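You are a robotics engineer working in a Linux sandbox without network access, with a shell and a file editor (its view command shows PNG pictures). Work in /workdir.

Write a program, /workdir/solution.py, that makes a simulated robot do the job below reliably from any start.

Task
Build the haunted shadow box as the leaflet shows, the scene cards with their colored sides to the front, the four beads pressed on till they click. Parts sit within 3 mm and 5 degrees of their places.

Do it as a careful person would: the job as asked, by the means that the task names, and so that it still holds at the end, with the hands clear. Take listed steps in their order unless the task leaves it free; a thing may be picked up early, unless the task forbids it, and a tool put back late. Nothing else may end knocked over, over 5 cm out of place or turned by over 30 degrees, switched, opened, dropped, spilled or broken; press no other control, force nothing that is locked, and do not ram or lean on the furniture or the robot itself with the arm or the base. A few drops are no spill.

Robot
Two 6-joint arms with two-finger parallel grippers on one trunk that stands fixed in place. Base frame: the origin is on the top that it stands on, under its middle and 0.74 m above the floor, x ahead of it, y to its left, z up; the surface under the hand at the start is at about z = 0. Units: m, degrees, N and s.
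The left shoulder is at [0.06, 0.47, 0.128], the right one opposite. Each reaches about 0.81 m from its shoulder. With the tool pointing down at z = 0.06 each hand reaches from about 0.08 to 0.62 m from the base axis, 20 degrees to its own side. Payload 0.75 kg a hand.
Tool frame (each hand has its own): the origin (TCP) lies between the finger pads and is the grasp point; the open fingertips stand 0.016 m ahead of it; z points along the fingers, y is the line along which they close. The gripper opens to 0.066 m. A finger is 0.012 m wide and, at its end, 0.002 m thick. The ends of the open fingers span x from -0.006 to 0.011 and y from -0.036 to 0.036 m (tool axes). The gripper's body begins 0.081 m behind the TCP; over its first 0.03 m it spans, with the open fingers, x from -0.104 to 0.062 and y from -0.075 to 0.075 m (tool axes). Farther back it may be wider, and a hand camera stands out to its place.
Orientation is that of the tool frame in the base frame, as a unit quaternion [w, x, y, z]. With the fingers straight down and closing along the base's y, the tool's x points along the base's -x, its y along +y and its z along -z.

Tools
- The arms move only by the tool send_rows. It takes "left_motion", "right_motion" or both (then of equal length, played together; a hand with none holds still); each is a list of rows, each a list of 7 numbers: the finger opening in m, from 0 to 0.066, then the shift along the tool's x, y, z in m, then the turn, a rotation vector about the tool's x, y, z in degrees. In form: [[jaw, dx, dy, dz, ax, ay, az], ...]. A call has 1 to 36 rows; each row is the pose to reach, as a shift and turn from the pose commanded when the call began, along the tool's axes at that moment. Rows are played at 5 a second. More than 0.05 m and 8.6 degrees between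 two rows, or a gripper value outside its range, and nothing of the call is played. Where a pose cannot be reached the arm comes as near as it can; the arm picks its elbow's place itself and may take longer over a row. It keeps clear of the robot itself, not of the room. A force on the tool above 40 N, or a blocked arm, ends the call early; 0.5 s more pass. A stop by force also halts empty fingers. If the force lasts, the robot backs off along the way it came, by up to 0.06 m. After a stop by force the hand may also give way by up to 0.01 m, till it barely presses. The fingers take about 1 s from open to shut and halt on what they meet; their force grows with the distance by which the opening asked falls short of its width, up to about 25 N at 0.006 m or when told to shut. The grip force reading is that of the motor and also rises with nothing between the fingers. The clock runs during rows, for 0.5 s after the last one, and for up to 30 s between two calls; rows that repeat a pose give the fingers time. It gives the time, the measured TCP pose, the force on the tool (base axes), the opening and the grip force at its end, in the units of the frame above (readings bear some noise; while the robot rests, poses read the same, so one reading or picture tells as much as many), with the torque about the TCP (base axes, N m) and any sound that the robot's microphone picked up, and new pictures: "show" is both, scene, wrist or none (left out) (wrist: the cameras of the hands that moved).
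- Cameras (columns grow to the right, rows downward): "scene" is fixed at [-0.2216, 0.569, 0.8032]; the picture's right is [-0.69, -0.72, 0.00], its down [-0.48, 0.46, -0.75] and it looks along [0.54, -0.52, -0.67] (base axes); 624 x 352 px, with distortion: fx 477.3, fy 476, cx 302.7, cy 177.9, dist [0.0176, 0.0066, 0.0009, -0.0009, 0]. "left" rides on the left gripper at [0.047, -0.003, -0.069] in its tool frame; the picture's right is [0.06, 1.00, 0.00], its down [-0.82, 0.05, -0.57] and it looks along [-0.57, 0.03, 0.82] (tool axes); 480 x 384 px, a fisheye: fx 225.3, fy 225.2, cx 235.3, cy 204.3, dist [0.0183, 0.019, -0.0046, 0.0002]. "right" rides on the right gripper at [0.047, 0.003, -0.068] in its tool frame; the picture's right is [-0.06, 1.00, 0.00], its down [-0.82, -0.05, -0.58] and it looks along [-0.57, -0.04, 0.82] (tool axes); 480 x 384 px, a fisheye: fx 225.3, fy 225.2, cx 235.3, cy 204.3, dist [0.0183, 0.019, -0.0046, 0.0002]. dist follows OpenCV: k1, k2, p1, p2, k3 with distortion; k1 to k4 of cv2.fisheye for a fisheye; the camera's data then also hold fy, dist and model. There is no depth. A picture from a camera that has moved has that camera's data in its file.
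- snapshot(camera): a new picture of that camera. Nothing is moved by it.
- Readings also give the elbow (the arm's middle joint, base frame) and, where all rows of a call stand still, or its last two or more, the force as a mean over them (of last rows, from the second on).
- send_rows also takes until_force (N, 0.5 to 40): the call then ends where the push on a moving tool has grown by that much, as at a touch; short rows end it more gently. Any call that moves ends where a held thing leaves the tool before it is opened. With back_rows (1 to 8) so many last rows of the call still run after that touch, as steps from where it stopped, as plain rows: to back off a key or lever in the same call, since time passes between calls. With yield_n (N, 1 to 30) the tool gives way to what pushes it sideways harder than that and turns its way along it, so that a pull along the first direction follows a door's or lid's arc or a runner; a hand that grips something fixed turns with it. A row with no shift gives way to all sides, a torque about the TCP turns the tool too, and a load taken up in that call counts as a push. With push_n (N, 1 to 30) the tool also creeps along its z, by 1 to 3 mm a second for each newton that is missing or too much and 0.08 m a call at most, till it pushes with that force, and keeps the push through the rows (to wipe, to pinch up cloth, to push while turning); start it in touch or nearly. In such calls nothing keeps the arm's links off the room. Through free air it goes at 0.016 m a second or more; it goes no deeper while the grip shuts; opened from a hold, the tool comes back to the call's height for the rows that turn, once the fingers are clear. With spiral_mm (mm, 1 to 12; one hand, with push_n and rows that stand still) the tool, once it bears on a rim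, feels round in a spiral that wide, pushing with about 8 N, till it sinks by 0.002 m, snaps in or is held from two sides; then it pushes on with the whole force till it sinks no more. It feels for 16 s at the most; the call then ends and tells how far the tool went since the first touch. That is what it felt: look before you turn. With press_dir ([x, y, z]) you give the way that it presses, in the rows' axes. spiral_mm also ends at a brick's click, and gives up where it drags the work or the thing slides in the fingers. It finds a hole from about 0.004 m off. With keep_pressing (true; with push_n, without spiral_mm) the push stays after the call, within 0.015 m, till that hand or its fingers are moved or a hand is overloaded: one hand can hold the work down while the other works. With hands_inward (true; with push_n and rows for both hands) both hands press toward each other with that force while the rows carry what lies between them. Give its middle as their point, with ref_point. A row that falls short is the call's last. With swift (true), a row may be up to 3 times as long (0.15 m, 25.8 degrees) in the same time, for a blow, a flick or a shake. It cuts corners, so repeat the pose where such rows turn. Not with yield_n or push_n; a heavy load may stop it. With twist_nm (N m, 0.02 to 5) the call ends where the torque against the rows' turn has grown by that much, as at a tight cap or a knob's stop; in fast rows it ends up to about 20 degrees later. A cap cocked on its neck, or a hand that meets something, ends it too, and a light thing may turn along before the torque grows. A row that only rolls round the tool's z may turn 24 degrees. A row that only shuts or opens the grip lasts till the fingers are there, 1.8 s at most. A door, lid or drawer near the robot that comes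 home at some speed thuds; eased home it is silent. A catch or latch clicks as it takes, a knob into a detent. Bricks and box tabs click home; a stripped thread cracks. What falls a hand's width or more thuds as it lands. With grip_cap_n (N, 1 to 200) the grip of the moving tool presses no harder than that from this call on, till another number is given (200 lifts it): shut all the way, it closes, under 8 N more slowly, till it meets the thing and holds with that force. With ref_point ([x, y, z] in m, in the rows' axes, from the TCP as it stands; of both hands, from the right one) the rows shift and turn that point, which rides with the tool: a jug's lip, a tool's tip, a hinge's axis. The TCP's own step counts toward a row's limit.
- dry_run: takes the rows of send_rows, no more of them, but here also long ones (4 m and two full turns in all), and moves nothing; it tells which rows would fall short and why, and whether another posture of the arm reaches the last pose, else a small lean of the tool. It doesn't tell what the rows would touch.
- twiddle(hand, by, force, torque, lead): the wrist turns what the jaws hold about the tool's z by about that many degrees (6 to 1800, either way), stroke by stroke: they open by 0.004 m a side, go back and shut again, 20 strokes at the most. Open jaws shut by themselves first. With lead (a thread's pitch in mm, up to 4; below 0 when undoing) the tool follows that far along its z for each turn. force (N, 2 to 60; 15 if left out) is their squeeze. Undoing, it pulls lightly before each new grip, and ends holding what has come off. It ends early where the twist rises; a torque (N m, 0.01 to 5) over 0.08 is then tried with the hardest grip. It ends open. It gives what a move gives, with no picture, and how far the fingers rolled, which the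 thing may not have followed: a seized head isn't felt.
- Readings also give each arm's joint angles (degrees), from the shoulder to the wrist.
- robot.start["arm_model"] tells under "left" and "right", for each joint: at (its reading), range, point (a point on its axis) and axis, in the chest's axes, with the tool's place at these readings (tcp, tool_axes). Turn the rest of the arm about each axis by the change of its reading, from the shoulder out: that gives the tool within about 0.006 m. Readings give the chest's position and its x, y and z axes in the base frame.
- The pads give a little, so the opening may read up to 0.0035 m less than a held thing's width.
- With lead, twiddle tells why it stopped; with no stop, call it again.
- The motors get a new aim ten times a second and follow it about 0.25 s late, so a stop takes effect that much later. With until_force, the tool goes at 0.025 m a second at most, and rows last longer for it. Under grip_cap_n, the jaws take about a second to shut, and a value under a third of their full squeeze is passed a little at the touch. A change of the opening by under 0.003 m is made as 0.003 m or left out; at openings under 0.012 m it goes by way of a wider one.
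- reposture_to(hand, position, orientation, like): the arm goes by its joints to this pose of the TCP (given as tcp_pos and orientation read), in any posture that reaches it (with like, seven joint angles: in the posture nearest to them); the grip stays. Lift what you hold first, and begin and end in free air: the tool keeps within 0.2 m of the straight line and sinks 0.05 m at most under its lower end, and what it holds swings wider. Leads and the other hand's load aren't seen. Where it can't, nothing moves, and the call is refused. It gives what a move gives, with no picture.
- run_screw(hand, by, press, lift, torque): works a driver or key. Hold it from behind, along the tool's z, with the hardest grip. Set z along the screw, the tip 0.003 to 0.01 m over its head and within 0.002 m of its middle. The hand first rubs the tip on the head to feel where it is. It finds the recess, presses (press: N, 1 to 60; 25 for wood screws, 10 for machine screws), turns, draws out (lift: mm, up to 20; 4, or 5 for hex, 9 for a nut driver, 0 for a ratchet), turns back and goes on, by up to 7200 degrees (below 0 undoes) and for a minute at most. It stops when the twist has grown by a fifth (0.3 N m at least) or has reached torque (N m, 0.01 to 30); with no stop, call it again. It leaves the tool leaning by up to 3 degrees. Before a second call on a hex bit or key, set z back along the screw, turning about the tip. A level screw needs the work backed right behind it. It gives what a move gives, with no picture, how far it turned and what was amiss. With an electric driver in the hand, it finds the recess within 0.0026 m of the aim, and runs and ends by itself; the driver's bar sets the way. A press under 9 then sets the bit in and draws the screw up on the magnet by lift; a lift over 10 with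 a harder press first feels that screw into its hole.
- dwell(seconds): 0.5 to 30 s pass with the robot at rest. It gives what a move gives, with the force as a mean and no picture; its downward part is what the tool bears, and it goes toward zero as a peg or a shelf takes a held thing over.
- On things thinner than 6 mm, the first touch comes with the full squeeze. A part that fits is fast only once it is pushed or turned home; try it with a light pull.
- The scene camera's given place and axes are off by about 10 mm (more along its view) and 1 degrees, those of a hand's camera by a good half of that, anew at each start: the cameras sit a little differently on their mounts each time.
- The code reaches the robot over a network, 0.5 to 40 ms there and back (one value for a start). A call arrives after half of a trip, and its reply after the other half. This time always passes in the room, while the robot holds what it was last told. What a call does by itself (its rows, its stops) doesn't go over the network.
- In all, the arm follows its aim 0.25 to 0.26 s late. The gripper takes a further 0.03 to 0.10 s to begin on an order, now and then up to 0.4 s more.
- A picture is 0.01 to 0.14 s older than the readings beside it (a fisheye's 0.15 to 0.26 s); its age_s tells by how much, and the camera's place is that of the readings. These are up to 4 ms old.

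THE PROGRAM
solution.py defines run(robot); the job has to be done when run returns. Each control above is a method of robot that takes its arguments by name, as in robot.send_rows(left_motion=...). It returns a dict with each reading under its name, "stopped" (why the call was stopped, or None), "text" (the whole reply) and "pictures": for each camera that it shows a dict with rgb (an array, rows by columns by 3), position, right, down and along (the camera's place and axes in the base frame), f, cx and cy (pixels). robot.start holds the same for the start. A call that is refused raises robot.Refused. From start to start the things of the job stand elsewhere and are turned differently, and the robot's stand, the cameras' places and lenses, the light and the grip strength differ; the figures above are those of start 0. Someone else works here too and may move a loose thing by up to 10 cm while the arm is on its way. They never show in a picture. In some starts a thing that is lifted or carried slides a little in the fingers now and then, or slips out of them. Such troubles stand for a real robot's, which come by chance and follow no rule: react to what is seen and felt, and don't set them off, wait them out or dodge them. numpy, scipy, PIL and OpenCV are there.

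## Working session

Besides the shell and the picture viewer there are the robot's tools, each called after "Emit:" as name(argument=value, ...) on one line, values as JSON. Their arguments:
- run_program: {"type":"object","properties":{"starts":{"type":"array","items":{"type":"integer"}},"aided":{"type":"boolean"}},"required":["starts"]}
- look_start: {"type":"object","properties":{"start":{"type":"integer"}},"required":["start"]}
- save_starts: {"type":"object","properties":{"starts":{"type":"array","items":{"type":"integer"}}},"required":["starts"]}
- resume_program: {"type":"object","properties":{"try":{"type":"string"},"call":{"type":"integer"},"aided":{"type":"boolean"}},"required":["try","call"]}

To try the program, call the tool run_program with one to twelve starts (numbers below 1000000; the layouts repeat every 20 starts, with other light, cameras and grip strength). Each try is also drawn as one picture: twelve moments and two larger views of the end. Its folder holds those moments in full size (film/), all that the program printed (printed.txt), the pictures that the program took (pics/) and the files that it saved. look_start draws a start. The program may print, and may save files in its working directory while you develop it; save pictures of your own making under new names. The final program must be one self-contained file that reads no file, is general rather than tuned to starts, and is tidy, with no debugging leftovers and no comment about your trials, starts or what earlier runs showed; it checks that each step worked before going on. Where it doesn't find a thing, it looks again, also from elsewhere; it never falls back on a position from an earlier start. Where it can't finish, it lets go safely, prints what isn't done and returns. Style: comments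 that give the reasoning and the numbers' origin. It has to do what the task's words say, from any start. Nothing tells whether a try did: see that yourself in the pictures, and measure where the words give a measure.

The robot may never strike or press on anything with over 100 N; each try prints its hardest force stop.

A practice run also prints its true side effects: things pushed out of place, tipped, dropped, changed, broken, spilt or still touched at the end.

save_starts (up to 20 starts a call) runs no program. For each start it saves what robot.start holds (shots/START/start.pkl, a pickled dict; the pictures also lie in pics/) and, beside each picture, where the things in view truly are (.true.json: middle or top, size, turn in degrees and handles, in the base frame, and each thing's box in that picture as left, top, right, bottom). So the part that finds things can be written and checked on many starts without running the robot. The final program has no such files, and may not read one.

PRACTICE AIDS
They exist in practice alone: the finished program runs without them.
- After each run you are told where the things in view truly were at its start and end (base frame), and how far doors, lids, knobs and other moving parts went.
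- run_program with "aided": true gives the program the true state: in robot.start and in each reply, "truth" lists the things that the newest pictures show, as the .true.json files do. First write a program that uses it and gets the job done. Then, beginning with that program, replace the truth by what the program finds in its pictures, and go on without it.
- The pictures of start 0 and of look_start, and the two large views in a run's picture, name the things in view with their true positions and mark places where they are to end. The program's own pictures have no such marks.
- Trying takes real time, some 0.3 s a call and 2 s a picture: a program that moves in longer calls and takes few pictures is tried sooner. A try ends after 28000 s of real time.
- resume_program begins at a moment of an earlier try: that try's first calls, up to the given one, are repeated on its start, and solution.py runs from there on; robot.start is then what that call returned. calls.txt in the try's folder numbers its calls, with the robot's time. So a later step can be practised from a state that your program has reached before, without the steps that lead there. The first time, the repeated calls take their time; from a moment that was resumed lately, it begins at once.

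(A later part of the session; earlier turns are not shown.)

```bash
cd /workdir/dev; cat a_geom.py b_shape.py c_parts.py
```

```text
import cv2
import numpy as np
from scipy.spatial.transform import Rotation

# Lengths are in mm and angles in degrees; poses are 4x4 matrices.

X, Y, Z = np.eye(3)


def turn(vector):
    """Rotation matrix of a rotation vector in degrees."""
    return cv2.Rodrigues(np.radians(np.asarray(vector, float)))[0]


def turn_of(matrix):
    """Rotation vector in degrees of a rotation matrix or a pose."""
    return Rotation.from_matrix(matrix[:3, :3]).as_rotvec(degrees=True)


def pose(place=(0, 0, 0), rotation=np.eye(3)):
    out = np.eye(4)
    out[:3, :3], out[:3, 3] = rotation, place
    return out


def inverse(p):
    return pose(-p[:3, :3].T @ p[:3, 3], p[:3, :3].T)


def apply(p, points):
    return np.asarray(points, float) @ p[:3, :3].T + p[:3, 3]


def twist(six):
    """Pose of a shift and a rotation vector."""
    return pose(six[:3], turn(six[3:]))


def twist_of(p):
    return np.r_[p[:3, 3], turn_of(p)]


def unit(v):
    v = np.asarray(v, float)
    return v / (np.linalg.norm(v, axis=-1, keepdims=True) + 1e-12)


def norm(v):
    return float(np.linalg.norm(v))
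from a_geom import *


class Shape:
    """What a picture can show of a rigid thing: points along its edges, marks on its faces for their
    colour, and boxes that stand for it where it hides something else."""

    def __init__(self):
        self.rows, self.mark_rows, self.box_rows = [], [], []

    def sample(self, at, along, face, other, paint, radius=0, dark=0, width=99):
        """A point on the edge between two faces (given by their normals). With a radius, the point lies
        on the axis of a round body and stands for its outline. dark: a hole lies beyond the edge.
        width: that of the narrower face."""
        self.rows.append(np.r_[at, unit(along), unit(face), unit(other), PAINT_NAMES.index(paint), radius, dark, width])

    def edge(self, a, b, face, other, paint, step=5, **more):
        a, b = np.array(a, float), np.array(b, float)
        n = max(1, int(norm(b - a) / step + 0.37))
        for k in range(n):
            self.sample(a + (b - a) * (k + 0.75) / (n + 0.5), b - a, face, other, paint, **more)

    def block(self, low, high, paint, step=5, foot=True, solid=True):
        low, high = np.array(low, float), np.array(high, float)
        for i in range(3):
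            j, k = (i + 1) % 3, (i + 2) % 3
            for sj in (-1, 1):
                for sk in (-1, 1):
                    a = low.copy()
                    a[j], a[k] = (high if sj > 0 else low)[j], (high if sk > 0 else low)[k]
                    b = a.copy()
                    b[i] = high[i]
                    if foot or b[2] > low[2]:
                        self.edge(a, b, sj * np.eye(3)[j], sk * np.eye(3)[k], paint, step,
                                  width=min((high - low)[[j, k]]))
        if solid:
            self.solid(low, high)

    def slot(self, middle, half_x, half_y, paint, step=4):
        """The rim of a rectangular hole in a top face."""
        m = np.array(middle, float)
        for s in (-1, 1):
            for along, across in ((half_x * X, half_y * Y), (half_y * Y, half_x * X)):
                self.edge(m + s * across - along, m + s * across + along, Z, -s * across, paint, step, dark=1)

    def ring(self, middle, radius, paint, n=20, hole=False, face=Z, dark=0):
        """The rim of an upright cylinder or of a round hole."""
        for a in np.arange(n) * 2 * np.pi / n:
            out = np.array([np.cos(a), np.sin(a), 0])
            self.sample(middle + radius * out, np.cross(Z, out), face, -out if hole else out, paint, dark=dark)

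    def rod(self, foot, length, radius, paint, n, top_radius=None):
        """The two side outlines of an upright cylinder or cone."""
        for t in (np.arange(n) + 0.75) / (n + 0.5):
            r = radius if top_radius is None else radius + t * (top_radius - radius)
            for s in (-1, 1):
                self.sample(foot + t * length * Z, Z, Z, Z, paint, radius=s * r)

    def plate(self, outline, half, paint, step=3, hole=False, closed=True):
        """A flat piece across x, 2 * half thick, with an outline that runs anticlockwise in y and z."""
        outline = np.array(outline, float)
        for a, b in list(zip(outline, np.roll(outline, -1, 0)))[:None if closed else -1]:
            out = np.array([0, b[1] - a[1], a[0] - b[0]]) * (-1 if hole else 1)
            for s in (-1, 1):
                self.edge([s * half, *a], [s * half, *b], s * X, out, paint, step, width=2 * half)

    def mark(self, xs, ys, zs, face, paint):
        for at in np.array(np.meshgrid(xs, ys, zs), float).reshape(3, -1).T:
            self.mark_rows.append(np.r_[at, unit(face), PAINT_NAMES.index(paint)])

    def solid(self, low, high):
        self.box_rows.append((low, high))

    def done(self):
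        rows = np.array(self.rows, float).reshape(-1, 16)
        self.at, self.along, self.face, self.other = (rows[:, i:i + 3] for i in (0, 3, 6, 9))
        self.paint, self.radius, self.dark, self.width = rows[:, 12].astype(int), rows[:, 13], rows[:, 14], rows[:, 15]
        self.marks = np.array(self.mark_rows, float).reshape(-1, 7)
        self.boxes = np.array(self.box_rows, float).reshape(-1, 2, 3)
        return self


# Colours against the white table: log(red/green), log(blue/green), the leeway in these two, and the
# least and most brightness.
PAINTS = {
    "brown": (0.33, -0.42, 0.13, 0.10, 1.10),
    "wood": (0.18, -0.33, 0.12, 0.20, 1.30),
    "orange": (0.70, -0.60, 0.28, 0.08, 1.10),
    "slate": (0.00, 0.08, 0.12, 0.08, 0.50),
    "black": (0.00, 0.03, 0.13, 0.00, 0.42),
    "white": (0.00, 0.00, 0.09, 0.35, 2.00),
    "green": (-0.35, -0.55, 0.25, 0.08, 0.90),
    "blue": (-0.35, 0.42, 0.25, 0.05, 0.80),
    "purple": (0.30, 0.50, 0.25, 0.05, 0.70),
    "flame": (0.30, -0.90, 0.30, 0.25, 1.30),
    "any": (0.00, 0.00, 99.0, 0.00, 9.00),
}
PAINT_NAMES = list(PAINTS)
PAINT_TABLE = np.array(list(PAINTS.values()), np.float32)
from b_shape import *

# The kit's dimensions, measured in pictures. In each frame x runs to the back, y to the left and z up;
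# a part's origin lies in the middle of the face that it rests on.
BOARD = 19  # thickness of the base, the rack and the tray
POST_TOP, PIN_TOP = 129, 146
POSTS = [(x, y) for x in (60, -60) for y in (80, -80)]
TENON = 13
CARD_HEIGHT, WALL_HEIGHT = 108, 110
CARD_COLOURS = ("blue", "purple", "black", "green", "white")  # the leaflet's order, back to front

# Each figure's colour, and the left half of its outline (y, z) from the foot to the crown.
FIGURES = {
    "bat": ("purple", [(14, 0), (15, 8), (22, 12), (27, 10), (28.8, 17.5), (25, 27), (14, 23), (6, 19), (4, 29), (2, 24)]),
    "ghost": ("white", [(16, 0), (13, 19), (17, 21), (19.7, 25), (17.5, 28.7), (12, 25), (10.5, 33.5), (7.5, 38), (3, 40.2)]),
    "pumpkin": ("orange", [(12.5, 0), (16.5, 4), (19, 9), (19.7, 14), (19, 19), (16.5, 24), (13, 27.5), (8, 29), (2.7, 28),
                           (2.7, 35)]),
    "cat": ("black", [(15, 0), (15, 5), (12, 5.5), (12.5, 10), (12, 16), (8.5, 24), (9.6, 30), (8.7, 43), (4, 36.7)]),
}


def base_shape():
    shape = Shape()
    shape.block((-105, -100, 0), (105, 100, BOARD), "brown", 8, foot=False)
    for side in (-1, 1):
        shape.slot((0, 80 * side, BOARD), 30.35, 7.2, "brown")
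        shape.ring(np.array((79, 32 * side, BOARD)), 19, "brown", 24, hole=True, dark=1)
    for y in (-52, 0, 52):
        shape.slot((-85, y, BOARD), 2.2, 12.35, "brown")
    for x, y in POSTS:
        shape.rod(np.array((x, y, BOARD)), POST_TOP - BOARD, 5, "wood", 14)
        shape.rod(np.array((x, y, POST_TOP + 2)), 10, 3, "wood", 3)
        shape.solid((x - 4, y - 4, BOARD), (x + 4, y + 4, POST_TOP))
        shape.solid((x - 2.5, y - 2.5, POST_TOP), (x + 2.5, y + 2.5, PIN_TOP))
    shape.mark([-95, -60, -30, 0, 30, 55, 95], [-92, -60, -30, 0, 30, 60, 92], [BOARD], Z, "brown")
    return shape.done()


def board_shape(half_x, half_y):
    shape = Shape()
    shape.block((-half_x, -half_y, 0), (half_x, half_y, BOARD), "wood", 10, foot=False)
    shape.mark(np.linspace(-1, 1, 5) * (half_x - 8), np.linspace(-1, 1, 5) * (half_y - 8), [BOARD], Z, "wood")
    return shape.done()


def candle_shape():
    shape = Shape()
    shape.rod(np.zeros(3), 25, 18, "white", 6)
    shape.ring(25 * Z, 18, "white")
    shape.ring(np.zeros(3), 18, "white", face=-Z)
    shape.rod(30 * Z, 6, 4, "flame", 2)
    shape.solid((-12.5, -12.5, 0), (12.5, 12.5, 25))
    shape.solid((-17, -5, 0), (17, 5, 25))
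    shape.solid((-5, -17, 0), (5, 17, 25))
    shape.solid((-2.5, -2.5, 25), (2.5, 2.5, 43))
    shape.mark([-10, 10], [-10, 10], [25], Z, "white")
    shape.mark([0], [0], [43.5], Z, "flame")
    return shape.done()


def wall_shape():
    """The grooves face -y. They are 3.6 wide and 6 deep, and flare to 7.6 at the top."""
    shape, top = Shape(), WALL_HEIGHT
    shape.edge((-50, 7, top), (50, 7, top), Z, Y, "orange")
    for k in (-1, 1):
        shape.edge((50 * k, -7, top), (50 * k, 7, top), Z, k * X, "orange", 4)
        shape.edge((50 * k, -7, 0), (50 * k, 7, 0), -Z, k * X, "orange", 4)
        shape.edge((-30, 7 * k, -TENON), (30, 7 * k, -TENON), -Z, k * Y, "orange")
        for j in (-1, 1):
            shape.edge((50 * k, 7 * j, 0), (50 * k, 7 * j, top), k * X, j * Y, "orange", 6, width=14)
            shape.edge((50 * k, 7 * j, 0), (31 * k, 7 * j, 0), -Z, j * Y, "orange")
            shape.edge((30 * k, 7 * j, 0), (30 * k, 7 * j, 3 - TENON), k * X, j * Y, "orange", 4, width=14)
    for x in range(-40, 41, 20):
        for k in (-1, 1):
            shape.edge((x + 1.8 * k, -7, 5), (x + 1.8 * k, -7, top - 12), -Y, -k * X, "orange", 14, dark=1)
            shape.edge((x + 3.8 * k, -7, top), (x + 3.8 * k, -1, top), Z, -k * X, "orange", 4, dark=1)
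            shape.edge((x + 3.8 * k, -7, top), (x + 10 * k, -7, top), Z, -Y, "orange", 4)
        shape.edge((x - 3.8, -1, top), (x + 3.8, -1, top), Z, -Y, "orange", 4, dark=1)
    shape.solid((-50, -7, 0), (50, 7, top))
    shape.solid((-30, -7, -TENON), (30, 7, 0))
    for k in (-1, 1):
        shape.mark([-30, -10, 10, 30], [7 * k], [20, 55, 90], k * Y, "orange")
    shape.mark([-40, -20, 0, 20, 40], [3], [top], Z, "orange")
    return shape.done()


def card_shape(colour):
    """The coloured side faces -x. All but the blue card are frames, 12 wide at the sides and 16 at the top."""
    shape, top = Shape(), CARD_HEIGHT
    shape.block((-1.5, -78, 0), (1.5, 78, top), colour, 6, solid=colour == "blue")
    if colour != "blue":
        shape.plate([(66, 50), (66, 92), (-66, 92), (-66, 50)], 1.5, colour, 7, hole=True, closed=False)
        for low, high in (((-78, 0), (-66, top)), ((66, 0), (78, top)), ((-78, 92), (78, top)), ((-78, 0), (78, 20))):
            shape.solid((-1.5, *low), (1.5, *high))
    shape.mark([-1.5], np.arange(-70, 71, 14), [top - 8], -X, colour)
    shape.mark([-1.5], [-72, 72], [30, 50, 70], -X, colour)
    shape.mark([0], np.arange(-70, 71, 14), [top], Z, colour)
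    return shape.done()


def roof_shape():
    shape = Shape()
    shape.block((-70, -92, 0), (70, 92, 4), "slate", 8, foot=False)
    shape.block((-10, -30, 4), (10, 30, 26), "brown", 4)
    shape.slot((0, 0, 26), 2.2, 12.35, "brown")
    for x, y in POSTS:
        shape.ring(np.array([x, y, 4]), 3.9, "slate", 8, hole=True)
    shape.mark([-55, -30, 30, 55], [-70, -45, 0, 45, 70], [4], Z, "slate")
    shape.mark([-6, 6], [-22, 0, 22], [26], Z, "brown")
    return shape.done()


def bead_shape():
    shape = Shape()
    shape.rod(np.zeros(3), 15, 7.8, "orange", 5)
    shape.ring(np.zeros(3), 7.8, "orange", 14, face=-Z)
    shape.ring(15.5 * Z, 7.7, "orange", 14)
    shape.solid((-5.5, -5.5, 0), (5.5, 5.5, 17))
    shape.mark([-3, 3], [-3, 3], [17.5], Z, "orange")
    return shape.done()


def figure_shape(name):
    paint, half = FIGURES[name]
    half = [(12, -TENON), (12, 0)] + half
    shape = Shape()
    shape.plate(half + [(-y, z) for y, z in half[::-1]], 2, paint)
    shape.solid((-2, -11.5, -TENON), (2, 11.5, 19))
    shape.solid((-2, -7, 19), (2, 7, half[-1][1] - 2))
    for k in (-1, 1):
        shape.mark([2 * k], [-8, 0, 8], [3, 13], k * X, paint)
    return shape.done()


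# A finger, with y measured outward from where its tip touches. The corners of its hull:
FINGER = np.array([(8.3, 0, 16.7), (-1.6, 0, 16.7), (8.3, 2, 16.7), (-1.6, 2, 16.7), (-27.7, 7.2, -55), (21.5, 31.1, -50),
                   (-27.7, 33, -55), (28, 9, -55), (28, 34, -57), (19, 4.5, -35)])


def finger_shape(side):
    """The edges of a finger that its hand's camera sees against the background."""
    mirror, shape = np.array([1, side, 1]), Shape()
    shape.edge((8.25, 0, 16.69), (-1.55, 0, 16.69), -side * Y, Z, "black", 2.2)
    shape.edge((-1.55, 0, 16.69), mirror * (-23.73, 6.13, -44.25), -side * Y, 0.3 * Z - X, "black", 4.2)
    shape.edge(mirror * (8.25, 1.94, 16.69), mirror * (17.53, 22.38, -30), X + 0.3 * Z, side * Y - 0.3 * X, "black", 3.3)
    shape.mark([3], [2 * side], [10, 0, -10], X - side * Y, "black")
    for z in range(16, -55, -12):
        depth = 22 - z
        corners = mirror * np.array([(-1.6 - 0.36 * depth, 0.08 * depth, z - 12), (8.3 + 0.2 * depth, 2 + 0.44 * depth, z)])
        shape.solid(corners.min(0), corners.max(0))
    return shape.done()


def palm_shape():
    shape = Shape()
    shape.solid((-30, -70, -130), (30, 70, -57))
    shape.solid((25, -25, -110), (65, 25, -60))
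    return shape.done()
```

```bash
cd /workdir/dev; cat d_vision.py
```

```text
from b_shape import *


class Node:
    """A frame that hangs on a parent frame (or on the world), with the shape that it carries."""

    def __init__(self, name, local, parent=None, shape=None):
        self.name, self.local, self.parent, self.shape = name, local, parent, shape

    def world(self):
        return self.local if self.parent is None else self.parent.world() @ self.local

    def chain(self):
        return [self] + (self.parent.chain() if self.parent else [])

    def hang(self, parent):
        """Change the parent and stay in place."""
        here = self.world()
        self.parent, self.local = parent, here if parent is None else inverse(parent.world()) @ here


def variances(spread):
    return np.diag(np.maximum(np.ravel(spread), 0.01) ** 2)


def lookup(image, pixels):
    flat = pixels.reshape(-1, pixels.shape[-2], 2).astype(np.float32)
    out = cv2.remap(image, flat[..., 0], flat[..., 1], cv2.INTER_LINEAR, borderMode=cv2.BORDER_REPLICATE)
    return out.reshape(pixels.shape[:-1] + image.shape[2:])


def paint_match(rgb, paint):
    """0 to 1: how well white-balanced colours agree with paints. The 0.05 keeps the grain of dark
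    places out of the ratios."""
    log = np.log(np.maximum(rgb, 0) + 0.05)
    red, blue, leeway, least, most = np.moveaxis(PAINT_TABLE[paint], -1, 0)
    light = rgb.mean(-1)
    off = ((log[..., 0] - log[..., 1] - red) ** 2 + (log[..., 2] - log[..., 1] - blue) ** 2 / 2) / leeway ** 2
    return np.exp(-0.5 * (off + (np.maximum(least - light, 0) / 0.06) ** 2 + (np.maximum(light - most, 0) / 0.1) ** 2))


class View:
    """A picture of a hand's fisheye camera, and the node of that camera."""

    def __init__(self, picture, camera):
        self.camera, self.raw = camera, picture["rgb"]
        self.focal = np.array([picture["f"], picture["fy"]])
        self.centre = np.array([picture["cx"], picture["cy"]])
        self.dist = np.array(picture["dist"], float)
        rgb = cv2.GaussianBlur(self.raw.astype(np.float32), (0, 0), 0.6)
        self.rgb = rgb / self.white(rgb)
        rows, columns = np.indices(rgb.shape[:2])
        # The lens lights a circle 1.19 focal lengths in radius.
        self.open = (np.hypot(columns - self.centre[0], rows - self.centre[1]) < 1.14 * self.focal[0]).astype(np.float32)
        self.open[:3], self.open[-3:], self.open[:, :3], self.open[:, -3:] = 0, 0, 0, 0
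        self.own = set()
        self.maps = {}

    @staticmethod
    def white(rgb):
        """The colour of the table, the room's walls and the leaflet: the bright pixels with the most blue."""
        pixels = rgb[::4, ::4].reshape(-1, 3) + 1
        pixels = pixels[pixels[:, 2] >= np.percentile(pixels[:, 2], 88)]
        return np.median(pixels, 0)

    def project(self, points):
        """Pixels of points in the camera's frame."""
        r = np.hypot(points[..., 0], points[..., 1]) + 1e-9
        t = np.arctan2(r, points[..., 2])
        k, t2 = self.dist.astype(points.dtype), t * t
        scale = t * (1 + t2 * (k[0] + t2 * (k[1] + t2 * (k[2] + t2 * k[3])))) / r
        return points[..., :2] * scale[..., None] * self.focal.astype(points.dtype) + self.centre.astype(points.dtype)

    def pixels(self, world_points):
        return self.project(apply(inverse(self.camera.world()), world_points))

    def cover(self, world_points, margin):
        """Blank out what a convex body close to the lens hides. Lines bend in a fisheye picture, so the
        hull is taken in a flat projection and then bent."""
        points = apply(inverse(self.camera.world()), world_points)
        hull = cv2.convexHull((points[:, :2] / np.maximum(points[:, 2:], 1)).astype(np.float32), returnPoints=False)[:, 0]
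        rays = unit(points[hull])
        t = np.linspace(0, 1, 12)[None, :, None]
        outline = self.project((rays[:, None] * (1 - t) + np.roll(rays, -1, 0)[:, None] * t).reshape(-1, 3))
        outline = np.round(outline * 16).astype(np.int32)
        cv2.fillPoly(self.open, [outline], 0, shift=4)
        cv2.polylines(self.open, [outline], True, 0, 2 * margin + 1, shift=4)

    def edge_map(self, blur):
        """Edges as a field of doubled angles: a model edge scores where it runs along them, while
        clutter averages out."""
        if "edges" not in self.maps:
            log = np.log(self.rgb + 0.08)
            light = log.mean(2, keepdims=True)
            channels = np.concatenate([light, 1.5 * (log - light)], 2)
            gx, gy = (cv2.Sobel(channels, cv2.CV_32F, i, 1 - i) / 8 for i in (1, 0))
            xx, xy, yy = (gx * gx).sum(2), (gx * gy).sum(2), (gy * gy).sum(2)
            self.maps["edges"] = np.dstack([xx - yy, 2 * xy]) * (self.open / (xx + yy + 0.04 ** 2))[..., None]
        if blur not in self.maps:
            self.maps[blur] = cv2.GaussianBlur(self.maps["edges"], (0, 0), blur) * np.sqrt(1 + blur ** 2 / 2).astype(np.float32)
        return self.maps[blur]

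    def paint_map(self, paint, blur):
        if ("paint", paint) not in self.maps:
            self.maps["paint", paint] = (paint_match(self.rgb, paint) * self.open + 0.3 * (1 - self.open)).astype(np.float32)
        if (paint, blur) not in self.maps:
            self.maps[paint, blur] = cv2.GaussianBlur(self.maps["paint", paint], (0, 0), blur)
        return self.maps[paint, blur]


def hidden(points, eye, nodes, own=None):
    """Which world points lie behind the boxes of these nodes. The boxes of the points' own node are
    shrunk so that its surface stays in view, the others are grown to keep off their outlines."""
    out = np.zeros(len(points), bool)
    for node in nodes:
        if not len(node.shape.boxes):
            continue
        back = inverse(node.world())
        start, ends = apply(back, eye), apply(back, points)
        grow = -0.3 if node is own else 0.6
        low, high = node.shape.boxes[:, 0] - grow, node.shape.boxes[:, 1] + grow
        rate = 1 / (ends - start + 1e-9)
        a, b = (low.min(0) - start) * rate, (high.max(0) - start) * rate
        near = np.flatnonzero(np.minimum(a, b).max(1) < np.minimum(np.maximum(a, b).min(1), 1))
        if len(near):
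            a, b = (low - start) * rate[near, None], (high - start) * rate[near, None]
            enter, leave = np.minimum(a, b).max(2), np.maximum(a, b).min(2)
            out[near] |= ((enter < leave) & (enter < 1) & (leave > 0)).any(1)
    return out


class Outline:
    """The edge points of a node that a view should show."""

    def __init__(self, view, node, scene, masked=True):
        self.view, self.node = view, node
        shape, world = node.shape, node.world()
        eye = view.camera.world()[:3, 3]
        self.index = np.arange(len(shape.at))
        at = self.local_points()
        sight = apply(inverse(world), eye) - at
        distance = np.linalg.norm(sight, axis=1)
        sight = sight / distance[:, None]
        face, other = (sight * shape.face).sum(1), (sight * shape.other).sum(1)
        is_round = shape.radius != 0
        # An edge between two faces that are both in view is faint; it counts only where the narrower
        # face is 4 pixels wide, so that it isn't mixed up with the outline beside it.
        crease = (np.minimum(face, other) > 0) & ~is_round
        wide = np.minimum(face, other) * shape.width * view.focal[0] / distance > 4
        keep = is_round | ((np.maximum(face, other) > 0.03) & (~crease | wide | (shape.width > 90)))
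        keep &= np.abs((sight * shape.along).sum(1)) < 0.96
        # The way from the edge into the face that is turned more to the camera.
        first = ((face > other) | (shape.dark > 0))[:, None]
        front, rear = np.where(first, shape.face, shape.other), np.where(first, shape.other, shape.face)
        inward = np.where(is_round[:, None], shape.at - at, front * (front * rear).sum(1)[:, None] - rear)
        self.index, self.inward, self.crease = np.flatnonzero(keep), unit(inward[keep]), crease[keep]
        points, pixels, _ = self.place()
        seen = np.ones(len(points), bool)
        if len(points):
            seen = ~hidden(points, eye, [n for n in scene if n not in view.own], node)
            if masked:
                seen &= lookup(view.open, pixels[None])[0] > 0.99
        self.keep(seen)

    def keep(self, which):
        self.index, self.inward, self.crease = self.index[which], self.inward[which], self.crease[which]

    def local_points(self):
        shape, i = self.node.shape, self.index
        at, radius = shape.at[i], shape.radius[i, None]
        sight = apply(inverse(self.node.world()), self.view.camera.world()[:3, 3]) - at
        sight[:, 2] = 0
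        lean = np.minimum(np.abs(radius) / (np.linalg.norm(sight, axis=1, keepdims=True) + 1e-9), 1)
        sight = unit(sight)
        return at + radius * np.sqrt(1 - lean ** 2) * np.cross(Z, sight) + np.abs(radius) * lean * sight

    def place(self):
        """World points, their pixels, and the edges' outward normals in the picture."""
        local, world = self.local_points(), self.node.world()
        to_camera = inverse(self.view.camera.world()) @ world
        pixels, along, inward = self.view.project(apply(to_camera, np.array(
            [local, local + 0.1 * self.node.shape.along[self.index], local + 0.1 * self.inward])))
        normal = unit((along - pixels)[:, ::-1] * [1, -1])
        normal *= np.where(((inward - pixels) * normal).sum(1) > 0, -1, 1)[:, None]
        return apply(world, local), pixels, normal

    def measure(self, reach):
        """Seek each edge in the picture, up to reach pixels along its normal."""
        shape, view = self.node.shape, self.view
        _, pixels, normal = self.place()
        n = int(2 * reach)
        steps = np.arange(-n - 5, n + 6) * 0.5
        line = pixels[:, None] + normal[:, None] * steps[:, None]
        side = 1.3 * (normal[:, ::-1] * [1, -1])[:, None]
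        colour = (lookup(view.rgb, line) + lookup(view.rgb, line + side) + lookup(view.rgb, line - side)) / 3
        step = colour[:, 6:-2] - colour[:, 2:-6]
        slope = np.linalg.norm(colour[:, 5:-3] - colour[:, 3:-5], axis=2)
        # A change of hue counts for more than one of brightness, which may be a shadow.
        ratio = step / (colour[:, 4:-4] + 0.1)
        light = ratio.mean(2)
        contrast = np.sqrt(light ** 2 + 3 * ((ratio - light[..., None]) ** 2).sum(2))
        merit = contrast / (contrast + 0.15) * (contrast > 0.05)
        merit *= 0.1 + 0.9 * paint_match(colour[:, :-8], shape.paint[self.index, None]) ** 0.5
        merit *= (shape.dark[self.index, None] == 0) | (light < 0)
        before, peak, after = slope[:, :-2], slope[:, 1:-1], slope[:, 2:]
        steps = steps[5:-5]
        merit = merit[:, 1:-1] * ((peak >= before) & (peak > after))
        best = np.argmax(merit * np.exp(-0.5 * (steps / (0.6 * reach)) ** 2), 1)
        i = np.arange(len(best))
        before, peak, after = before[i, best], peak[i, best], after[i, best]
        offset = steps[best] + 0.25 * np.clip((after - before) / (2 * peak - before - after + 1e-9), -1, 1)
        self.found, self.normal = pixels + normal * offset[:, None], normal
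        self.merit = merit[i, best]

    def residual(self):
        """World points, how far (pixels) the found edges lie from them, and how that changes with them."""
        points = apply(self.node.world(), self.local_points())
        back = inverse(self.view.camera.world())
        moved = self.view.project(apply(back, points + 0.01 * np.vstack([[0, 0, 0], np.eye(3)])[:, None]))
        self.miss = ((self.found - moved[0]) * self.normal).sum(1)
        return points, self.miss, (((moved[1:] - moved[0]) * self.normal).sum(2) / 0.01).T

    def good(self):
        return (np.abs(self.miss) < 0.9) & (self.merit > 0.12)


class Fit:
    """Moves the free nodes until the edges of the targets lie on those in the views.

    covariance tells how far the free nodes may lie from where they are when the fit is made: six rows a
    node, shift and turn in its own axes. scene holds all that can hide something."""

    def __init__(self, views, targets, free, covariance, scene, masked=True):
        self.views, self.targets, self.free, self.scene, self.masked = views, targets, free, scene, masked
        self.stiffness, self.covariance = np.linalg.inv(covariance), covariance
        self.prior, self.outlines = self.state(), []

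    def state(self):
        return [node.local.copy() for node in self.free]

    def restore(self, state):
        for node, local in zip(self.free, state):
            node.local = local.copy()

    def drift(self):
        return np.concatenate([twist_of(inverse(p) @ node.local) for node, p in zip(self.free, self.prior)])

    def look(self):
        outlines = [Outline(view, node, self.scene, self.masked) for view in self.views for node in self.targets]
        self.outlines = [o for o in outlines if len(o.index)]

    def rows(self, outline):
        points, miss, gradient = outline.residual()
        jacobian = np.zeros((len(miss), 6 * len(self.free)))
        for k, node in enumerate(self.free):
            sign = (node in outline.node.chain()) - (node in outline.view.camera.chain())
            if sign:
                world = node.world()
                jacobian[:, 6 * k:6 * k + 3] = sign * gradient @ world[:3, :3]
                jacobian[:, 6 * k + 3:6 * k + 6] = sign * np.radians(np.cross(points - world[:3, 3], gradient) @ world[:3, :3])
        return jacobian, miss

    def run(self, reaches=(5, 3, 2, 1.5)):
        for k, reach in enumerate(reaches):
            if k in (0, len(reaches) - 2):
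                self.look()
            for outline in self.outlines:
                outline.measure(reach)
            for scale in (0.4 * reach, 0.25 * reach):
                matrix, pull = self.stiffness.copy(), -self.stiffness @ self.drift()
                for outline in self.outlines:
                    jacobian, miss = self.rows(outline)
                    # Neighbouring points share their errors, so each counts as good to 0.7 pixels only.
                    weight = outline.merit / (1 + (miss / scale) ** 2) / 0.7 ** 2
                    matrix += jacobian.T @ (jacobian * weight[:, None])
                    pull += jacobian.T @ (miss * weight)
                self.covariance = np.linalg.inv(matrix)
                for node, step in zip(self.free, (self.covariance @ pull).reshape(-1, 6)):
                    node.local = node.local @ twist(step)
        for outline in self.outlines:
            outline.residual()
        return self

    def support(self, *nodes):
        """The share of the edge points in view that lie on an edge in the pictures, and their number."""
        good = [o.good() for o in self.outlines if not nodes or o.node in nodes]
        good = np.concatenate(good) if good else np.zeros(0)
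        return good.sum() / max(len(good), 1), int(good.sum())

    def doubt(self, node):
        k = 6 * self.free.index(node)
        return np.sqrt(np.diag(self.covariance)[k:k + 6])


def candidates(views, targets, mover, doubt, scene, count=1500, keep=3):
    """Poses of the mover, which may be off with the covariance doubt, at which the targets' edges and colours agree best
    with the views: a random search that narrows round the best few."""
    random = np.random.default_rng(0)
    root, frame, sets = np.linalg.cholesky(doubt), mover.world(), []
    whiten = np.linalg.inv(root).T
    for view in views:
        eye = view.camera.world()
        edges, marks = [], []
        for node in targets:
            outline = Outline(view, node, scene, masked=False)
            points, _, normal = outline.place()
            edges.append(np.c_[points, normal[:, 0] ** 2 - normal[:, 1] ** 2, 2 * normal[:, 0] * normal[:, 1]][~outline.crease | (node.shape.dark[outline.index] > 0)])
            world, own = node.world(), node.shape.marks
            at = apply(world, own[:, :3])
            seen = ((eye[:3, 3] - at) * (own[:, 3:6] @ world[:3, :3].T)).sum(1) > 0
            seen &= ~hidden(at, eye[:3, 3], [n for n in scene if n not in view.own], node)
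            marks.append(np.c_[at, own[:, 6]][seen])
        edges, marks = random.permutation(np.vstack(edges))[:140], random.permutation(np.vstack(marks))[:60]
        sign = (mover in targets[0].chain()) - (mover in view.camera.chain())
        if sign and len(edges):
            points = apply(inverse(frame), np.vstack([edges[:, :3], marks[:, :3]])).astype(np.float32)
            sets.append((view, sign, inverse(eye) @ frame, points, edges[:, 3:].astype(np.float32), marks[:, 3].astype(int)))
    if not sets:
        return [mover.local.copy()]

    def score(trials, blur):
        rotations = Rotation.from_rotvec(trials[:, 3:], degrees=True).as_matrix()
        total = -0.01 * ((trials @ whiten) ** 2).sum(1)
        for view, sign, to_camera, points, angles, paints in sets:
            r, t = rotations, trials[:, :3]
            if sign < 0:
                r = r.transpose(0, 2, 1)
                t = -np.einsum("nij,nj->ni", r, t)
            r, t = (to_camera[:3, :3] @ r).astype(np.float32), apply(to_camera, t).astype(np.float32)
            pixels = view.project(points @ r.transpose(0, 2, 1) + t[:, None])
            total += (lookup(view.edge_map(blur), pixels[:, :len(angles)]) * angles).sum(2).mean(1) / len(sets)
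            for paint in set(paints):
                total += lookup(view.paint_map(paint, blur), pixels[:, len(angles):][:, paints == paint]).sum(1) * 0.7 / len(paints) / len(sets)
        return total

    def image_gap(a, b):
        view, sign, to_camera, points = sets[0][:4]
        at = [view.project(apply(to_camera @ (twist(x) if sign > 0 else inverse(twist(x))), points[::5])) for x in (a, b)]
        return np.median(np.linalg.norm(at[0] - at[1], axis=1))

    # The search starts as blurred as its trials lie apart in the picture.
    extent = np.sqrt(sum(image_gap(np.zeros(6), step) ** 2 for step in root.T))
    blurs = [b for b in (8.0, 5.0, 3.0) if b < 0.25 * extent] + [2.0, 1.2]
    trials = random.normal(size=(count, 6)) @ root.T
    trials[0] = 0
    seeds = []
    for trial in trials[np.argsort(-score(trials, blurs[0]))[:count // 10]]:
        if len(seeds) < keep and all(image_gap(trial, seed) > 1.5 * blurs[0] for seed in seeds):
            seeds.append(trial)
    results = []
    for mean in seeds:
        covariance = doubt * min(0.6, 2.5 * blurs[0] / extent) ** 2
        for blur in np.repeat(blurs, 2):
            trials = mean + random.normal(size=(130, 6)) @ np.linalg.cholesky(covariance + 1e-9 * np.eye(6)).T
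            trials[0] = mean
            scores = score(trials, blur)
            elite = trials[np.argsort(-scores)[:14]]
            covariance = 0.35 * covariance + 0.75 * (elite - mean).T @ (elite - mean) / len(elite)
            mean = elite[:7].mean(0)
        results.append((-scores.max(), mover.local @ twist(mean)))
    return [local for _, local in sorted(results, key=lambda r: r[0])]
```

```bash
cd /workdir/dev; cat e_arm.py f_world.py
```

```text
from c_parts import *
from d_vision import *

# The arm as its motors reckon it (from robot.start["arm_model"]). Joints: waist, shoulder, elbow,
# forearm roll, wrist pitch, tool roll.
UPPER_ARM, FOREARM, HAND = np.array([59.55, 0, 300]), 300, 199.8
JOINT_LOW = np.array([-172, -100, 5, -172, 5, -172])
JOINT_HIGH = np.array([172, 67, 174, 172, 123, 172])
OPEN = 66
DOWN = np.diag([-1.0, 1, -1])

# How the true arm differs from that: mean and spread of six joint offsets, of the shift and tilt of the
# arm's foot, of the shift and turn of the tool, of three joints' give under load, and of two links' lengths.
FLAW_MEAN = np.array([0, 0, 0, 0, 0, 0, -3.5, 0, -1.5, 0, 0, 0, 0.2, 0, -0.5, 0, -0.2, 0, 0.1, -0.6, 1, 0, 0])
FLAW_SPREAD = np.array([1.5, 1, 1, 3, 2.5, 3.5, 2.5, 2.5, 2, 0.3, 0.4, 0.05, 0.4, 0.4, 0.6, 0.2, 0.2, 0.2, 0.6, 1, 3, 1.5, 1.5])

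# How far each joint rests from its command: a constant, sag per load, and friction, plain and per load.
LAG_MEAN = np.array([(0, 0, -0.2, 0), (0, 1.55, 0, -0.92), (0, 1.3, -0.05, -0.55), (0, 3, -0.08, 0), (0, 3, -0.12, 0), (0, 0, -0.33, 0)])
LAG_SPREAD = np.array([(0.03, 0, 0.05, 0), (0.2, 0.4, 0.1, 0.2), (0.15, 0.4, 0.08, 0.1), (0.05, 2, 0.05, 0), (0.1, 2, 0.05, 0),
                       (0.08, 0, 0.08, 0)])


class Unreachable(Exception):
    pass


def links(shoulder, q, stretch=(0, 0)):
    """The tool's pose, and the load that the arm's weight puts on each joint (in about 10 N m)."""
    r0 = turn(q[0] * Z)
    r1 = r0 @ turn(q[1] * Y)
    r2 = r1 @ turn(q[2] * Y)
    r3 = r2 @ turn(q[3] * Z)
    r5 = r3 @ turn(q[4] * Y) @ turn(q[5] * Z)
    upper, fore, hand = r1 @ UPPER_ARM * (1 + stretch[0] / 306), r2[:, 2] * (FOREARM + stretch[1]), r5[:, 2] * HAND
    moments = np.array([0 * hand, 2.2 * upper + 1.3 * fore + hand / 2, 1.3 * fore + hand / 2, hand / 2, hand / 2, 0 * hand])
    axes = np.array([Z, r0[:, 1], r0[:, 1], r2[:, 2], r3[:, 1], Z])
    return pose(shoulder + upper + fore + hand, r5), (axes[:, 1] * moments[:, 0] - axes[:, 0] * moments[:, 1]) / 1000


def joints(shoulder, tool):
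    """Joint angles for a tool pose, with the elbow up."""
    wrist = tool[:3, 3] - HAND * tool[:3, 2] - shoulder
    upper, bend = norm(UPPER_ARM), np.arctan2(UPPER_ARM[0], UPPER_ARM[2])
    elbow = np.arccos(np.clip((wrist @ wrist - upper ** 2 - FOREARM ** 2) / (2 * upper * FOREARM), -1, 1))
    lean = np.arctan2(norm(wrist[:2]), wrist[2]) - np.arctan2(FOREARM * np.sin(elbow), upper + FOREARM * np.cos(elbow))
    q = np.degrees([np.arctan2(wrist[1], wrist[0]), lean - bend, elbow + bend])
    r = (turn(q[0] * Z) @ turn((q[1] + q[2]) * Y)).T @ tool[:3, :3]
    return np.r_[q, np.degrees([np.arctan2(r[1, 2], r[0, 2]), np.arccos(np.clip(r[2, 2], -1, 1)), np.arctan2(r[2, 1], -r[2, 0])])]


def within_limits(q, margin=0):
    # Under 30 degrees the elbow is so straight that a millimetre of reach takes more than a degree.
    return (q > JOINT_LOW + margin).all() and (q < JOINT_HIGH - margin).all() and q[2] > 28 + margin


class Arm:
    """An arm with its hand and camera. Poses given to it are true ones: it makes up for the flaws that the
    pictures have shown, and for the joints' sag and friction, which it learns as it moves."""

    def __init__(self, robot, name):
        self.robot, self.name = robot, name
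        self.side = 1 if name == "left" else -1
        self.shoulder = np.array([60, 470 * self.side, 128.0])
        self.flaws, self.nudge = FLAW_MEAN.copy(), np.eye(4)
        self.lag, self.lag_doubt = LAG_MEAN.copy(), np.array([np.diag(s ** 2) for s in LAG_SPREAD])
        self.tool = Node("palm", np.eye(4), None, palm_shape())
        self.fingers = [Node("finger", np.eye(4), self.tool, finger_shape(side)) for side in (-1, 1)]
        self.camera = Node("camera", np.eye(4), self.tool)
        self.command, self.jaw, self.held = None, OPEN, None
        self.read(robot.start)

    def true_pose(self, q, flaws=None):
        f = self.flaws if flaws is None else flaws
        load = links(self.shoulder, q)[1]
        tool = links(np.zeros(3), q + f[:6] + load * f[[18, 18, 19, 20, 20, 20]], f[21:23])[0]
        return pose(self.shoulder) @ twist(f[6:12]) @ tool @ twist(f[12:18])

    def flaw_effects(self):
        back = inverse(self.true_pose(self.q))
        return np.array([twist_of(back @ self.true_pose(self.q, self.flaws + step)) / 0.01
                         for step in 0.01 * np.eye(len(self.flaws))]).T

    def solve(self, target):
        """The joint readings at which the tool truly is at the target."""
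        target = target @ inverse(self.nudge)
        guess = target
        for _ in range(5):
            guess = guess @ inverse(self.true_pose(joints(self.shoulder, guess))) @ target
        return joints(self.shoulder, guess)

    def reaches(self, target, margin=0):
        return within_limits(self.solve(target), margin)

    def leaning(self, target):
        """The target, with the fingers leaning away from the shoulder as far as it takes to reach it."""
        axis = unit(np.cross(target[:3, 3] - self.shoulder, Z))
        for angle in range(0, 70, 3):
            leant = pose(target[:3, 3], turn(axis * angle) @ target[:3, :3])
            if self.reaches(leant, 5):
                return leant
        return target

    def read(self, reply):
        self.reply = reply
        w, x, y, z = reply[self.name + "_orientation"]
        read = pose(1000 * np.array(reply[self.name + "_tcp_pos"]), Rotation.from_quat([x, y, z, w]).as_matrix())
        # The joint angles are given to 0.1 degrees and pin the tool's turn better than its quaternion does.
        angles = np.array(reply[self.name + "_joint angles"])[[0, 1, 3, 4, 5, 6]] * np.array([-self.side, 1, 1] * 2)[[0, 1, 2, 3, 4, 0]]
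        read = read @ pose(rotation=turn(0.5 * turn_of(inverse(read) @ links(self.shoulder, angles)[0])))
        self.q = joints(self.shoulder, read)
        self.opening = 1000 * reply[self.name + "_opening"]
        self.tool.local = self.true_pose(self.q) @ self.nudge
        for finger, side in zip(self.fingers, (-1, 1)):
            finger.local = pose(side * self.opening / 2 * Y)

    def here(self):
        return self.tool.local.copy()

    def lag_terms(self, q, way):
        load = links(self.shoulder, q)[1]
        return np.array([np.ones(6), load, way, way * np.abs(load)]).T

    def learn_lag(self, terms, lag, noise):
        for j in np.flatnonzero(np.abs(terms[:, 2]) == 1):
            doubt = self.lag_doubt[j]
            doubt[0, 0] += 0.015 ** 2
            gain = doubt @ terms[j] / (terms[j] @ doubt @ terms[j] + noise ** 2)
            self.lag[j] += gain * np.clip(lag[j] - self.lag[j] @ terms[j], -0.5, 0.5)
            doubt -= np.outer(gain, terms[j] @ doubt)

    def anchor_command(self):
        """Rows count from the commanded pose, which no reading tells; only reposture_to sets it outright."""
        q = self.q - (self.lag * self.lag_terms(self.q, np.zeros(6))).sum(1)
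        self.command = links(self.shoulder, q)[0]
        self.read(self.robot.reposture_to(
            hand=self.name, position=(self.command[:3, 3] / 1000).tolist(), like=list(self.reply[self.name + "_joint angles"]),
            orientation=np.roll(Rotation.from_matrix(self.command[:3, :3]).as_quat(), 1).tolist()))

    def send(self, commands, **options):
        """Play commanded poses, in as many calls as it takes. False if the robot stopped early."""
        for first in range(0, len(commands), 36):
            rows = [twist_of(inverse(self.command) @ c) / [1000, 1000, 1000, 1, 1, 1] for c in commands[first:first + 36]]
            reply = self.robot.send_rows(**{self.name + "_motion": [[self.jaw / 1000, *row.tolist()] for row in rows]}, **options)
            self.read(reply)
            if reply["stopped"]:
                self.command = links(self.shoulder, self.q)[0]
                return False
            self.command = commands[first + len(rows) - 1]
        return True

    def follow(self, path, rest=1, free=True):
        """Go along joint readings, a row each. Each joint's command leads it by the joint's friction."""
        commands, last = [self.command], self.q
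        for q in path:
            terms = self.lag_terms(q, np.clip((q - last) / 0.02, -1, 1))
            aim, last = q - (self.lag * terms).sum(1), q
            commands.append(links(self.shoulder, aim)[0])
        start = self.q
        done = self.send(commands[1:] + commands[-1:] * rest)
        if done and free:
            self.learn_lag(terms * (np.abs(last - start) > 0.15)[:, None], self.q - aim, 0.25)
        return done

    def line(self, target, step, start=None):
        """Joint readings along a straight line, eased at both ends. The tool rolls whichever way round
        keeps its joint off the stop."""
        start = self.here() if start is None else start
        change = inverse(start) @ target
        axis = np.cross(Z, change[:3, 2])
        swing = unit(axis) * np.degrees(np.arctan2(norm(axis), change[2, 2]))
        roll = turn_of(turn(-swing) @ change[:3, :3])[2]
        for roll in (roll, roll - np.sign(roll) * 360):
            length = max(norm(change[:3, 3]) / step, np.hypot(norm(swing), roll) / min(6.5, step / 3))
            if length > 2.5:
                speed = np.r_[0.4, np.ones(int(np.ceil(length - 0.8))), 0.4]
            else:
                speed = np.ones(max(1, int(np.ceil(length))))
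            path = np.array([self.solve(start @ pose(t * change[:3, 3], turn(t * swing) @ turn(t * roll * Z)))
                             for t in np.cumsum(speed) / speed.sum()])
            if np.abs(np.diff(np.r_[self.solve(start)[5], path[:, 5]])).max() < 90 and within_limits(path[-1], -1.5):
                return list(path)
        raise Unreachable(f"the {self.name} arm cannot reach {np.round(target[:3, 3])}")

    def move(self, *targets, step=32, jaw=None, rest=1, free=True):
        """Straight lines through the targets, at step mm a row."""
        if jaw is not None:
            self.jaw = jaw
        if norm((targets[-1] - self.here())[:3, 3]) > 100:
            self.nudge = np.eye(4)
        path, start = [], self.true_pose(self.q) @ self.nudge
        for target in targets:
            path, start = path + self.line(target, step, start), target
        return self.follow(path, rest, free)

    def settle(self, target, point=np.zeros(3), within=0.5, tries=5):
        """Correct the pose until a point that rides with the tool is that near where the target puts it."""
        for _ in range(tries):
            if norm((apply(self.here(), point) - apply(target, point)) * [1, 1, 0.5]) < within:
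                break
            self.move(target, step=8)

    def set_jaw(self, jaw):
        self.jaw = jaw
        self.send([self.command] * 2)

    def view(self, picture=None):
        picture = picture or self.robot.snapshot(camera=self.name)["pictures"][self.name]
        view = View(picture, self.camera)
        view.own = {self.tool, *self.fingers}
        return view

    def mask_fingers(self, view):
        for finger, side in zip(self.fingers, (-1, 1)):
            view.cover(apply(finger.world(), FINGER * [1, side, 1]), 2)
        return view

    def find_camera(self):
        """The camera sits some millimetres off its stated place; the fingers in its picture tell where."""
        picture = self.robot.start["pictures"][self.name]
        axes = np.array([picture["right"], picture["down"], picture["along"]], float).T
        stated = pose(1000 * np.array(picture["position"]), Rotation.from_matrix(axes).as_matrix())
        self.camera.local = inverse(links(self.shoulder, self.q)[0]) @ stated
        covariance, view = variances([6, 6, 6, 0.5, 0.5, 0.5]), self.view(picture)
        fit = Fit([view], self.fingers, [self.camera], covariance, [])
        self.camera.local = candidates([view], self.fingers, self.camera, covariance, [])[0]
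        fit.run()
        for jaw in (36, 16):
            self.set_jaw(jaw)
            fit = Fit([self.view()], self.fingers, [self.camera], fit.covariance, []).run((3, 2, 1.5))
        self.jaw = OPEN
from scipy.linalg import block_diag
from e_arm import *

PLANAR = [0, 1, 5]
# What the arm's model leaves unexplained from one picture to the next.
POSE_NOISE = np.array([0.25, 0.25, 0.25, 0.08, 0.08, 0.08])


def planar(p):
    return pose(p[:3, 3] * [1, 1, 0], turn(np.degrees(np.arctan2(p[1, 0] - p[0, 1], p[0, 0] + p[1, 1])) * Z))


class Part(Node):
    def __init__(self, kind, name, shape, board, place, seat, seat_turn=0):
        super().__init__(name, pose(place), board, shape)
        self.kind, self.seat = kind, pose(seat, turn(seat_turn * Z))


class World:
    """Where everything is. One Kalman filter holds the flaws of both arms and the places of the three
    boards, since each picture ties one to the other; the parts hang on the boards or the hands."""

    def __init__(self, robot):
        self.left, self.right = self.arms = Arm(robot, "left"), Arm(robot, "right")
        self.base = Node("base", pose((335, -40, 0)), None, base_shape())
        self.rack = Node("rack", pose((350, 230, 0)), None, board_shape(125, 125))
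        self.tray = Node("tray", pose((340, -315, 0)), None, board_shape(125, 130))
        self.boards = [self.base, self.rack, self.tray]
        self.doubt = variances(np.r_[FLAW_SPREAD, FLAW_SPREAD, [35, 30, 9] * 3])
        rack, tray, top = self.rack, self.tray, BOARD
        self.candles = [Part("candle", "candle", candle_shape(), tray, (x, -102, top), (79, y, 9)) for x, y in ((25, 32), (93, -32))]
        self.walls = [Part("wall", "wall", wall_shape(), rack, (x, 100, top), (0, y, top), angle)
                      for x, y, angle in ((-62, -80, 180), (62, 80, 0))]
        self.cards = [Part("card", colour + " card", card_shape(colour), rack, (x, -35, 5), (40 - 20 * k, 0, top))
                      for k, (colour, x) in enumerate(zip(CARD_COLOURS, (-46, 0, 92, -92, 46)))]
        self.roof = Part("roof", "roof", roof_shape(), tray, (51, 34, top), (0, 0, POST_TOP))
        self.beads = [Part("bead", "bead", bead_shape(), tray, (-98, 90 - 60 * k, top), (x, y, POST_TOP + 4))
                      for k, (x, y) in enumerate(POSTS)]
        self.figures = [Part("figure", name, figure_shape(name), tray, (-46.5, y, top), seat) for name, y, seat in (
            ("bat", -95, (0, 0, POST_TOP + 26)), ("ghost", -27, (-85, 52, top)), ("pumpkin", 99, (-85, 0, top)),
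            ("cat", 36, (-85, -52, top)))]
        self.parts = self.candles + self.walls + self.cards + [self.roof] + self.beads + self.figures
        self.scene = self.boards + self.parts + [node for arm in self.arms for node in (arm.tool, *arm.fingers)]

    def on(self, board):
        return [board] + [part for part in self.parts if part.parent is board]

    def slots(self, thing):
        """Where an arm's flaws or a board's place lie in the filter."""
        n = len(FLAW_MEAN)
        if thing in self.arms:
            return np.arange(n) + n * self.arms.index(thing)
        return np.arange(3) + 2 * n + 3 * self.boards.index(thing)

    def unsettle(self, board, shift, angle):
        i = self.slots(board)
        self.doubt[i, i] += np.array([shift, shift, angle]) ** 2

    def views(self, *arms):
        views = [arm.mask_fingers(arm.view()) for arm in arms]
        for view, arm in zip(views, arms):
            view.arm = arm
        return views

    def prepare(self, views, targets, loose):
        """A fit of the hands that took the views, of the boards, and of the loose parts (each with the six
        spreads by which it may be off)."""
        effects = np.zeros((6 * 5, len(self.doubt)))
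        for k, arm in enumerate(self.arms):
            effects[6 * k:6 * k + 6, self.slots(arm)] = arm.flaw_effects()
            arm.nudge, arm.tool.local = np.eye(4), arm.true_pose(arm.q)
        for k, board in enumerate(self.boards):
            effects[12 + 6 * k + np.array(PLANAR), self.slots(board)] = 1
        shared = effects @ self.doubt @ effects.T + variances(np.r_[POSE_NOISE, POSE_NOISE, np.zeros(18)])
        free = [arm.tool for arm in self.arms] + self.boards + list(loose)
        fit = Fit(views, targets, free, block_diag(shared, *(variances(s) for s in loose.values())), self.scene)
        fit.effects, fit.shared = effects, shared
        return fit

    def commit(self, fit):
        """Pass what the fit has found on to the filter."""
        gain = self.doubt @ fit.effects.T @ np.linalg.inv(fit.shared)
        change = gain @ fit.drift()[:30]
        self.doubt -= gain @ (fit.shared - fit.covariance[:30, :30]) @ gain.T
        # A large step is true only to first order.
        self.doubt = (self.doubt + self.doubt.T) / 2 + np.diag((0.04 * change) ** 2 * (np.arange(len(change)) < 2 * len(FLAW_MEAN)))
        for arm in self.arms:
            arm.flaws = arm.flaws + change[self.slots(arm)]
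            arm.nudge = inverse(arm.true_pose(arm.q)) @ arm.tool.local
        for board in self.boards:
            board.local = planar(board.local)

    def best_start(self, fit, starts):
        """Run the fit from each of several states and keep the one that puts most points on edges."""
        results = []
        for state in starts:
            fit.restore(state)
            share, count = fit.run().support()
            results.append((share * count, fit.state()))
        fit.restore(max(results, key=lambda r: r[0])[1])
        return fit.run((2, 1.5))

    def seek_board(self, view, board):
        """Fit a board, with what stands on it, to a view, searching as widely as the filter is unsure."""
        fit = self.prepare([view], self.on(board), {})
        tool, before = view.arm.tool, fit.state()
        # The board's seeming error, in its own axes, is its own less the hand's.
        relative = inverse(board.local) @ tool.local
        seeming, i, k = np.zeros((6, 30)), 6 * fit.free.index(tool), 6 * fit.free.index(board)
        seeming[:, k:k + 6] = np.eye(6)
        seeming[:, i:i + 6] = -np.array([twist_of(relative @ twist(step) @ inverse(relative)) for step in 0.01 * np.eye(6)]).T / 0.01
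        doubt = seeming @ fit.shared @ seeming.T
        size = np.sqrt(np.trace(doubt[:3, :3]))
        if size < 1.5:
            return fit.run()
        own_share, starts = (fit.shared @ seeming.T @ np.linalg.inv(doubt))[k:k + 6], []
        for found in candidates([view], fit.targets, board, doubt, fit.targets, count=6000 if size > 20 else 1500, keep=5):
            fit.restore(before)
            board.local = planar(board.local @ twist(own_share @ twist_of(inverse(board.local) @ found)))
            tool.local = board.local @ inverse(found) @ tool.local
            starts.append(fit.state())
        return self.best_start(fit, starts)

    def locate(self, view, board):
        """True if the view shows the board where it was, or nudged, or moved."""
        saved = self.doubt.copy()
        for shift, angle in ((0, 0), (4, 2), (45, 10)):
            self.unsettle(board, shift, angle)
            fit = self.seek_board(view, board)
            share, count = fit.support()
            if share > 0.68 and count > 70:
                self.commit(fit)
                return True
            fit.restore(fit.prior)
        self.doubt = saved
        return False

    def look(self, views, targets, loose={}):
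        fit = self.prepare(views, targets, loose).run()
        self.commit(fit)
        return fit
```

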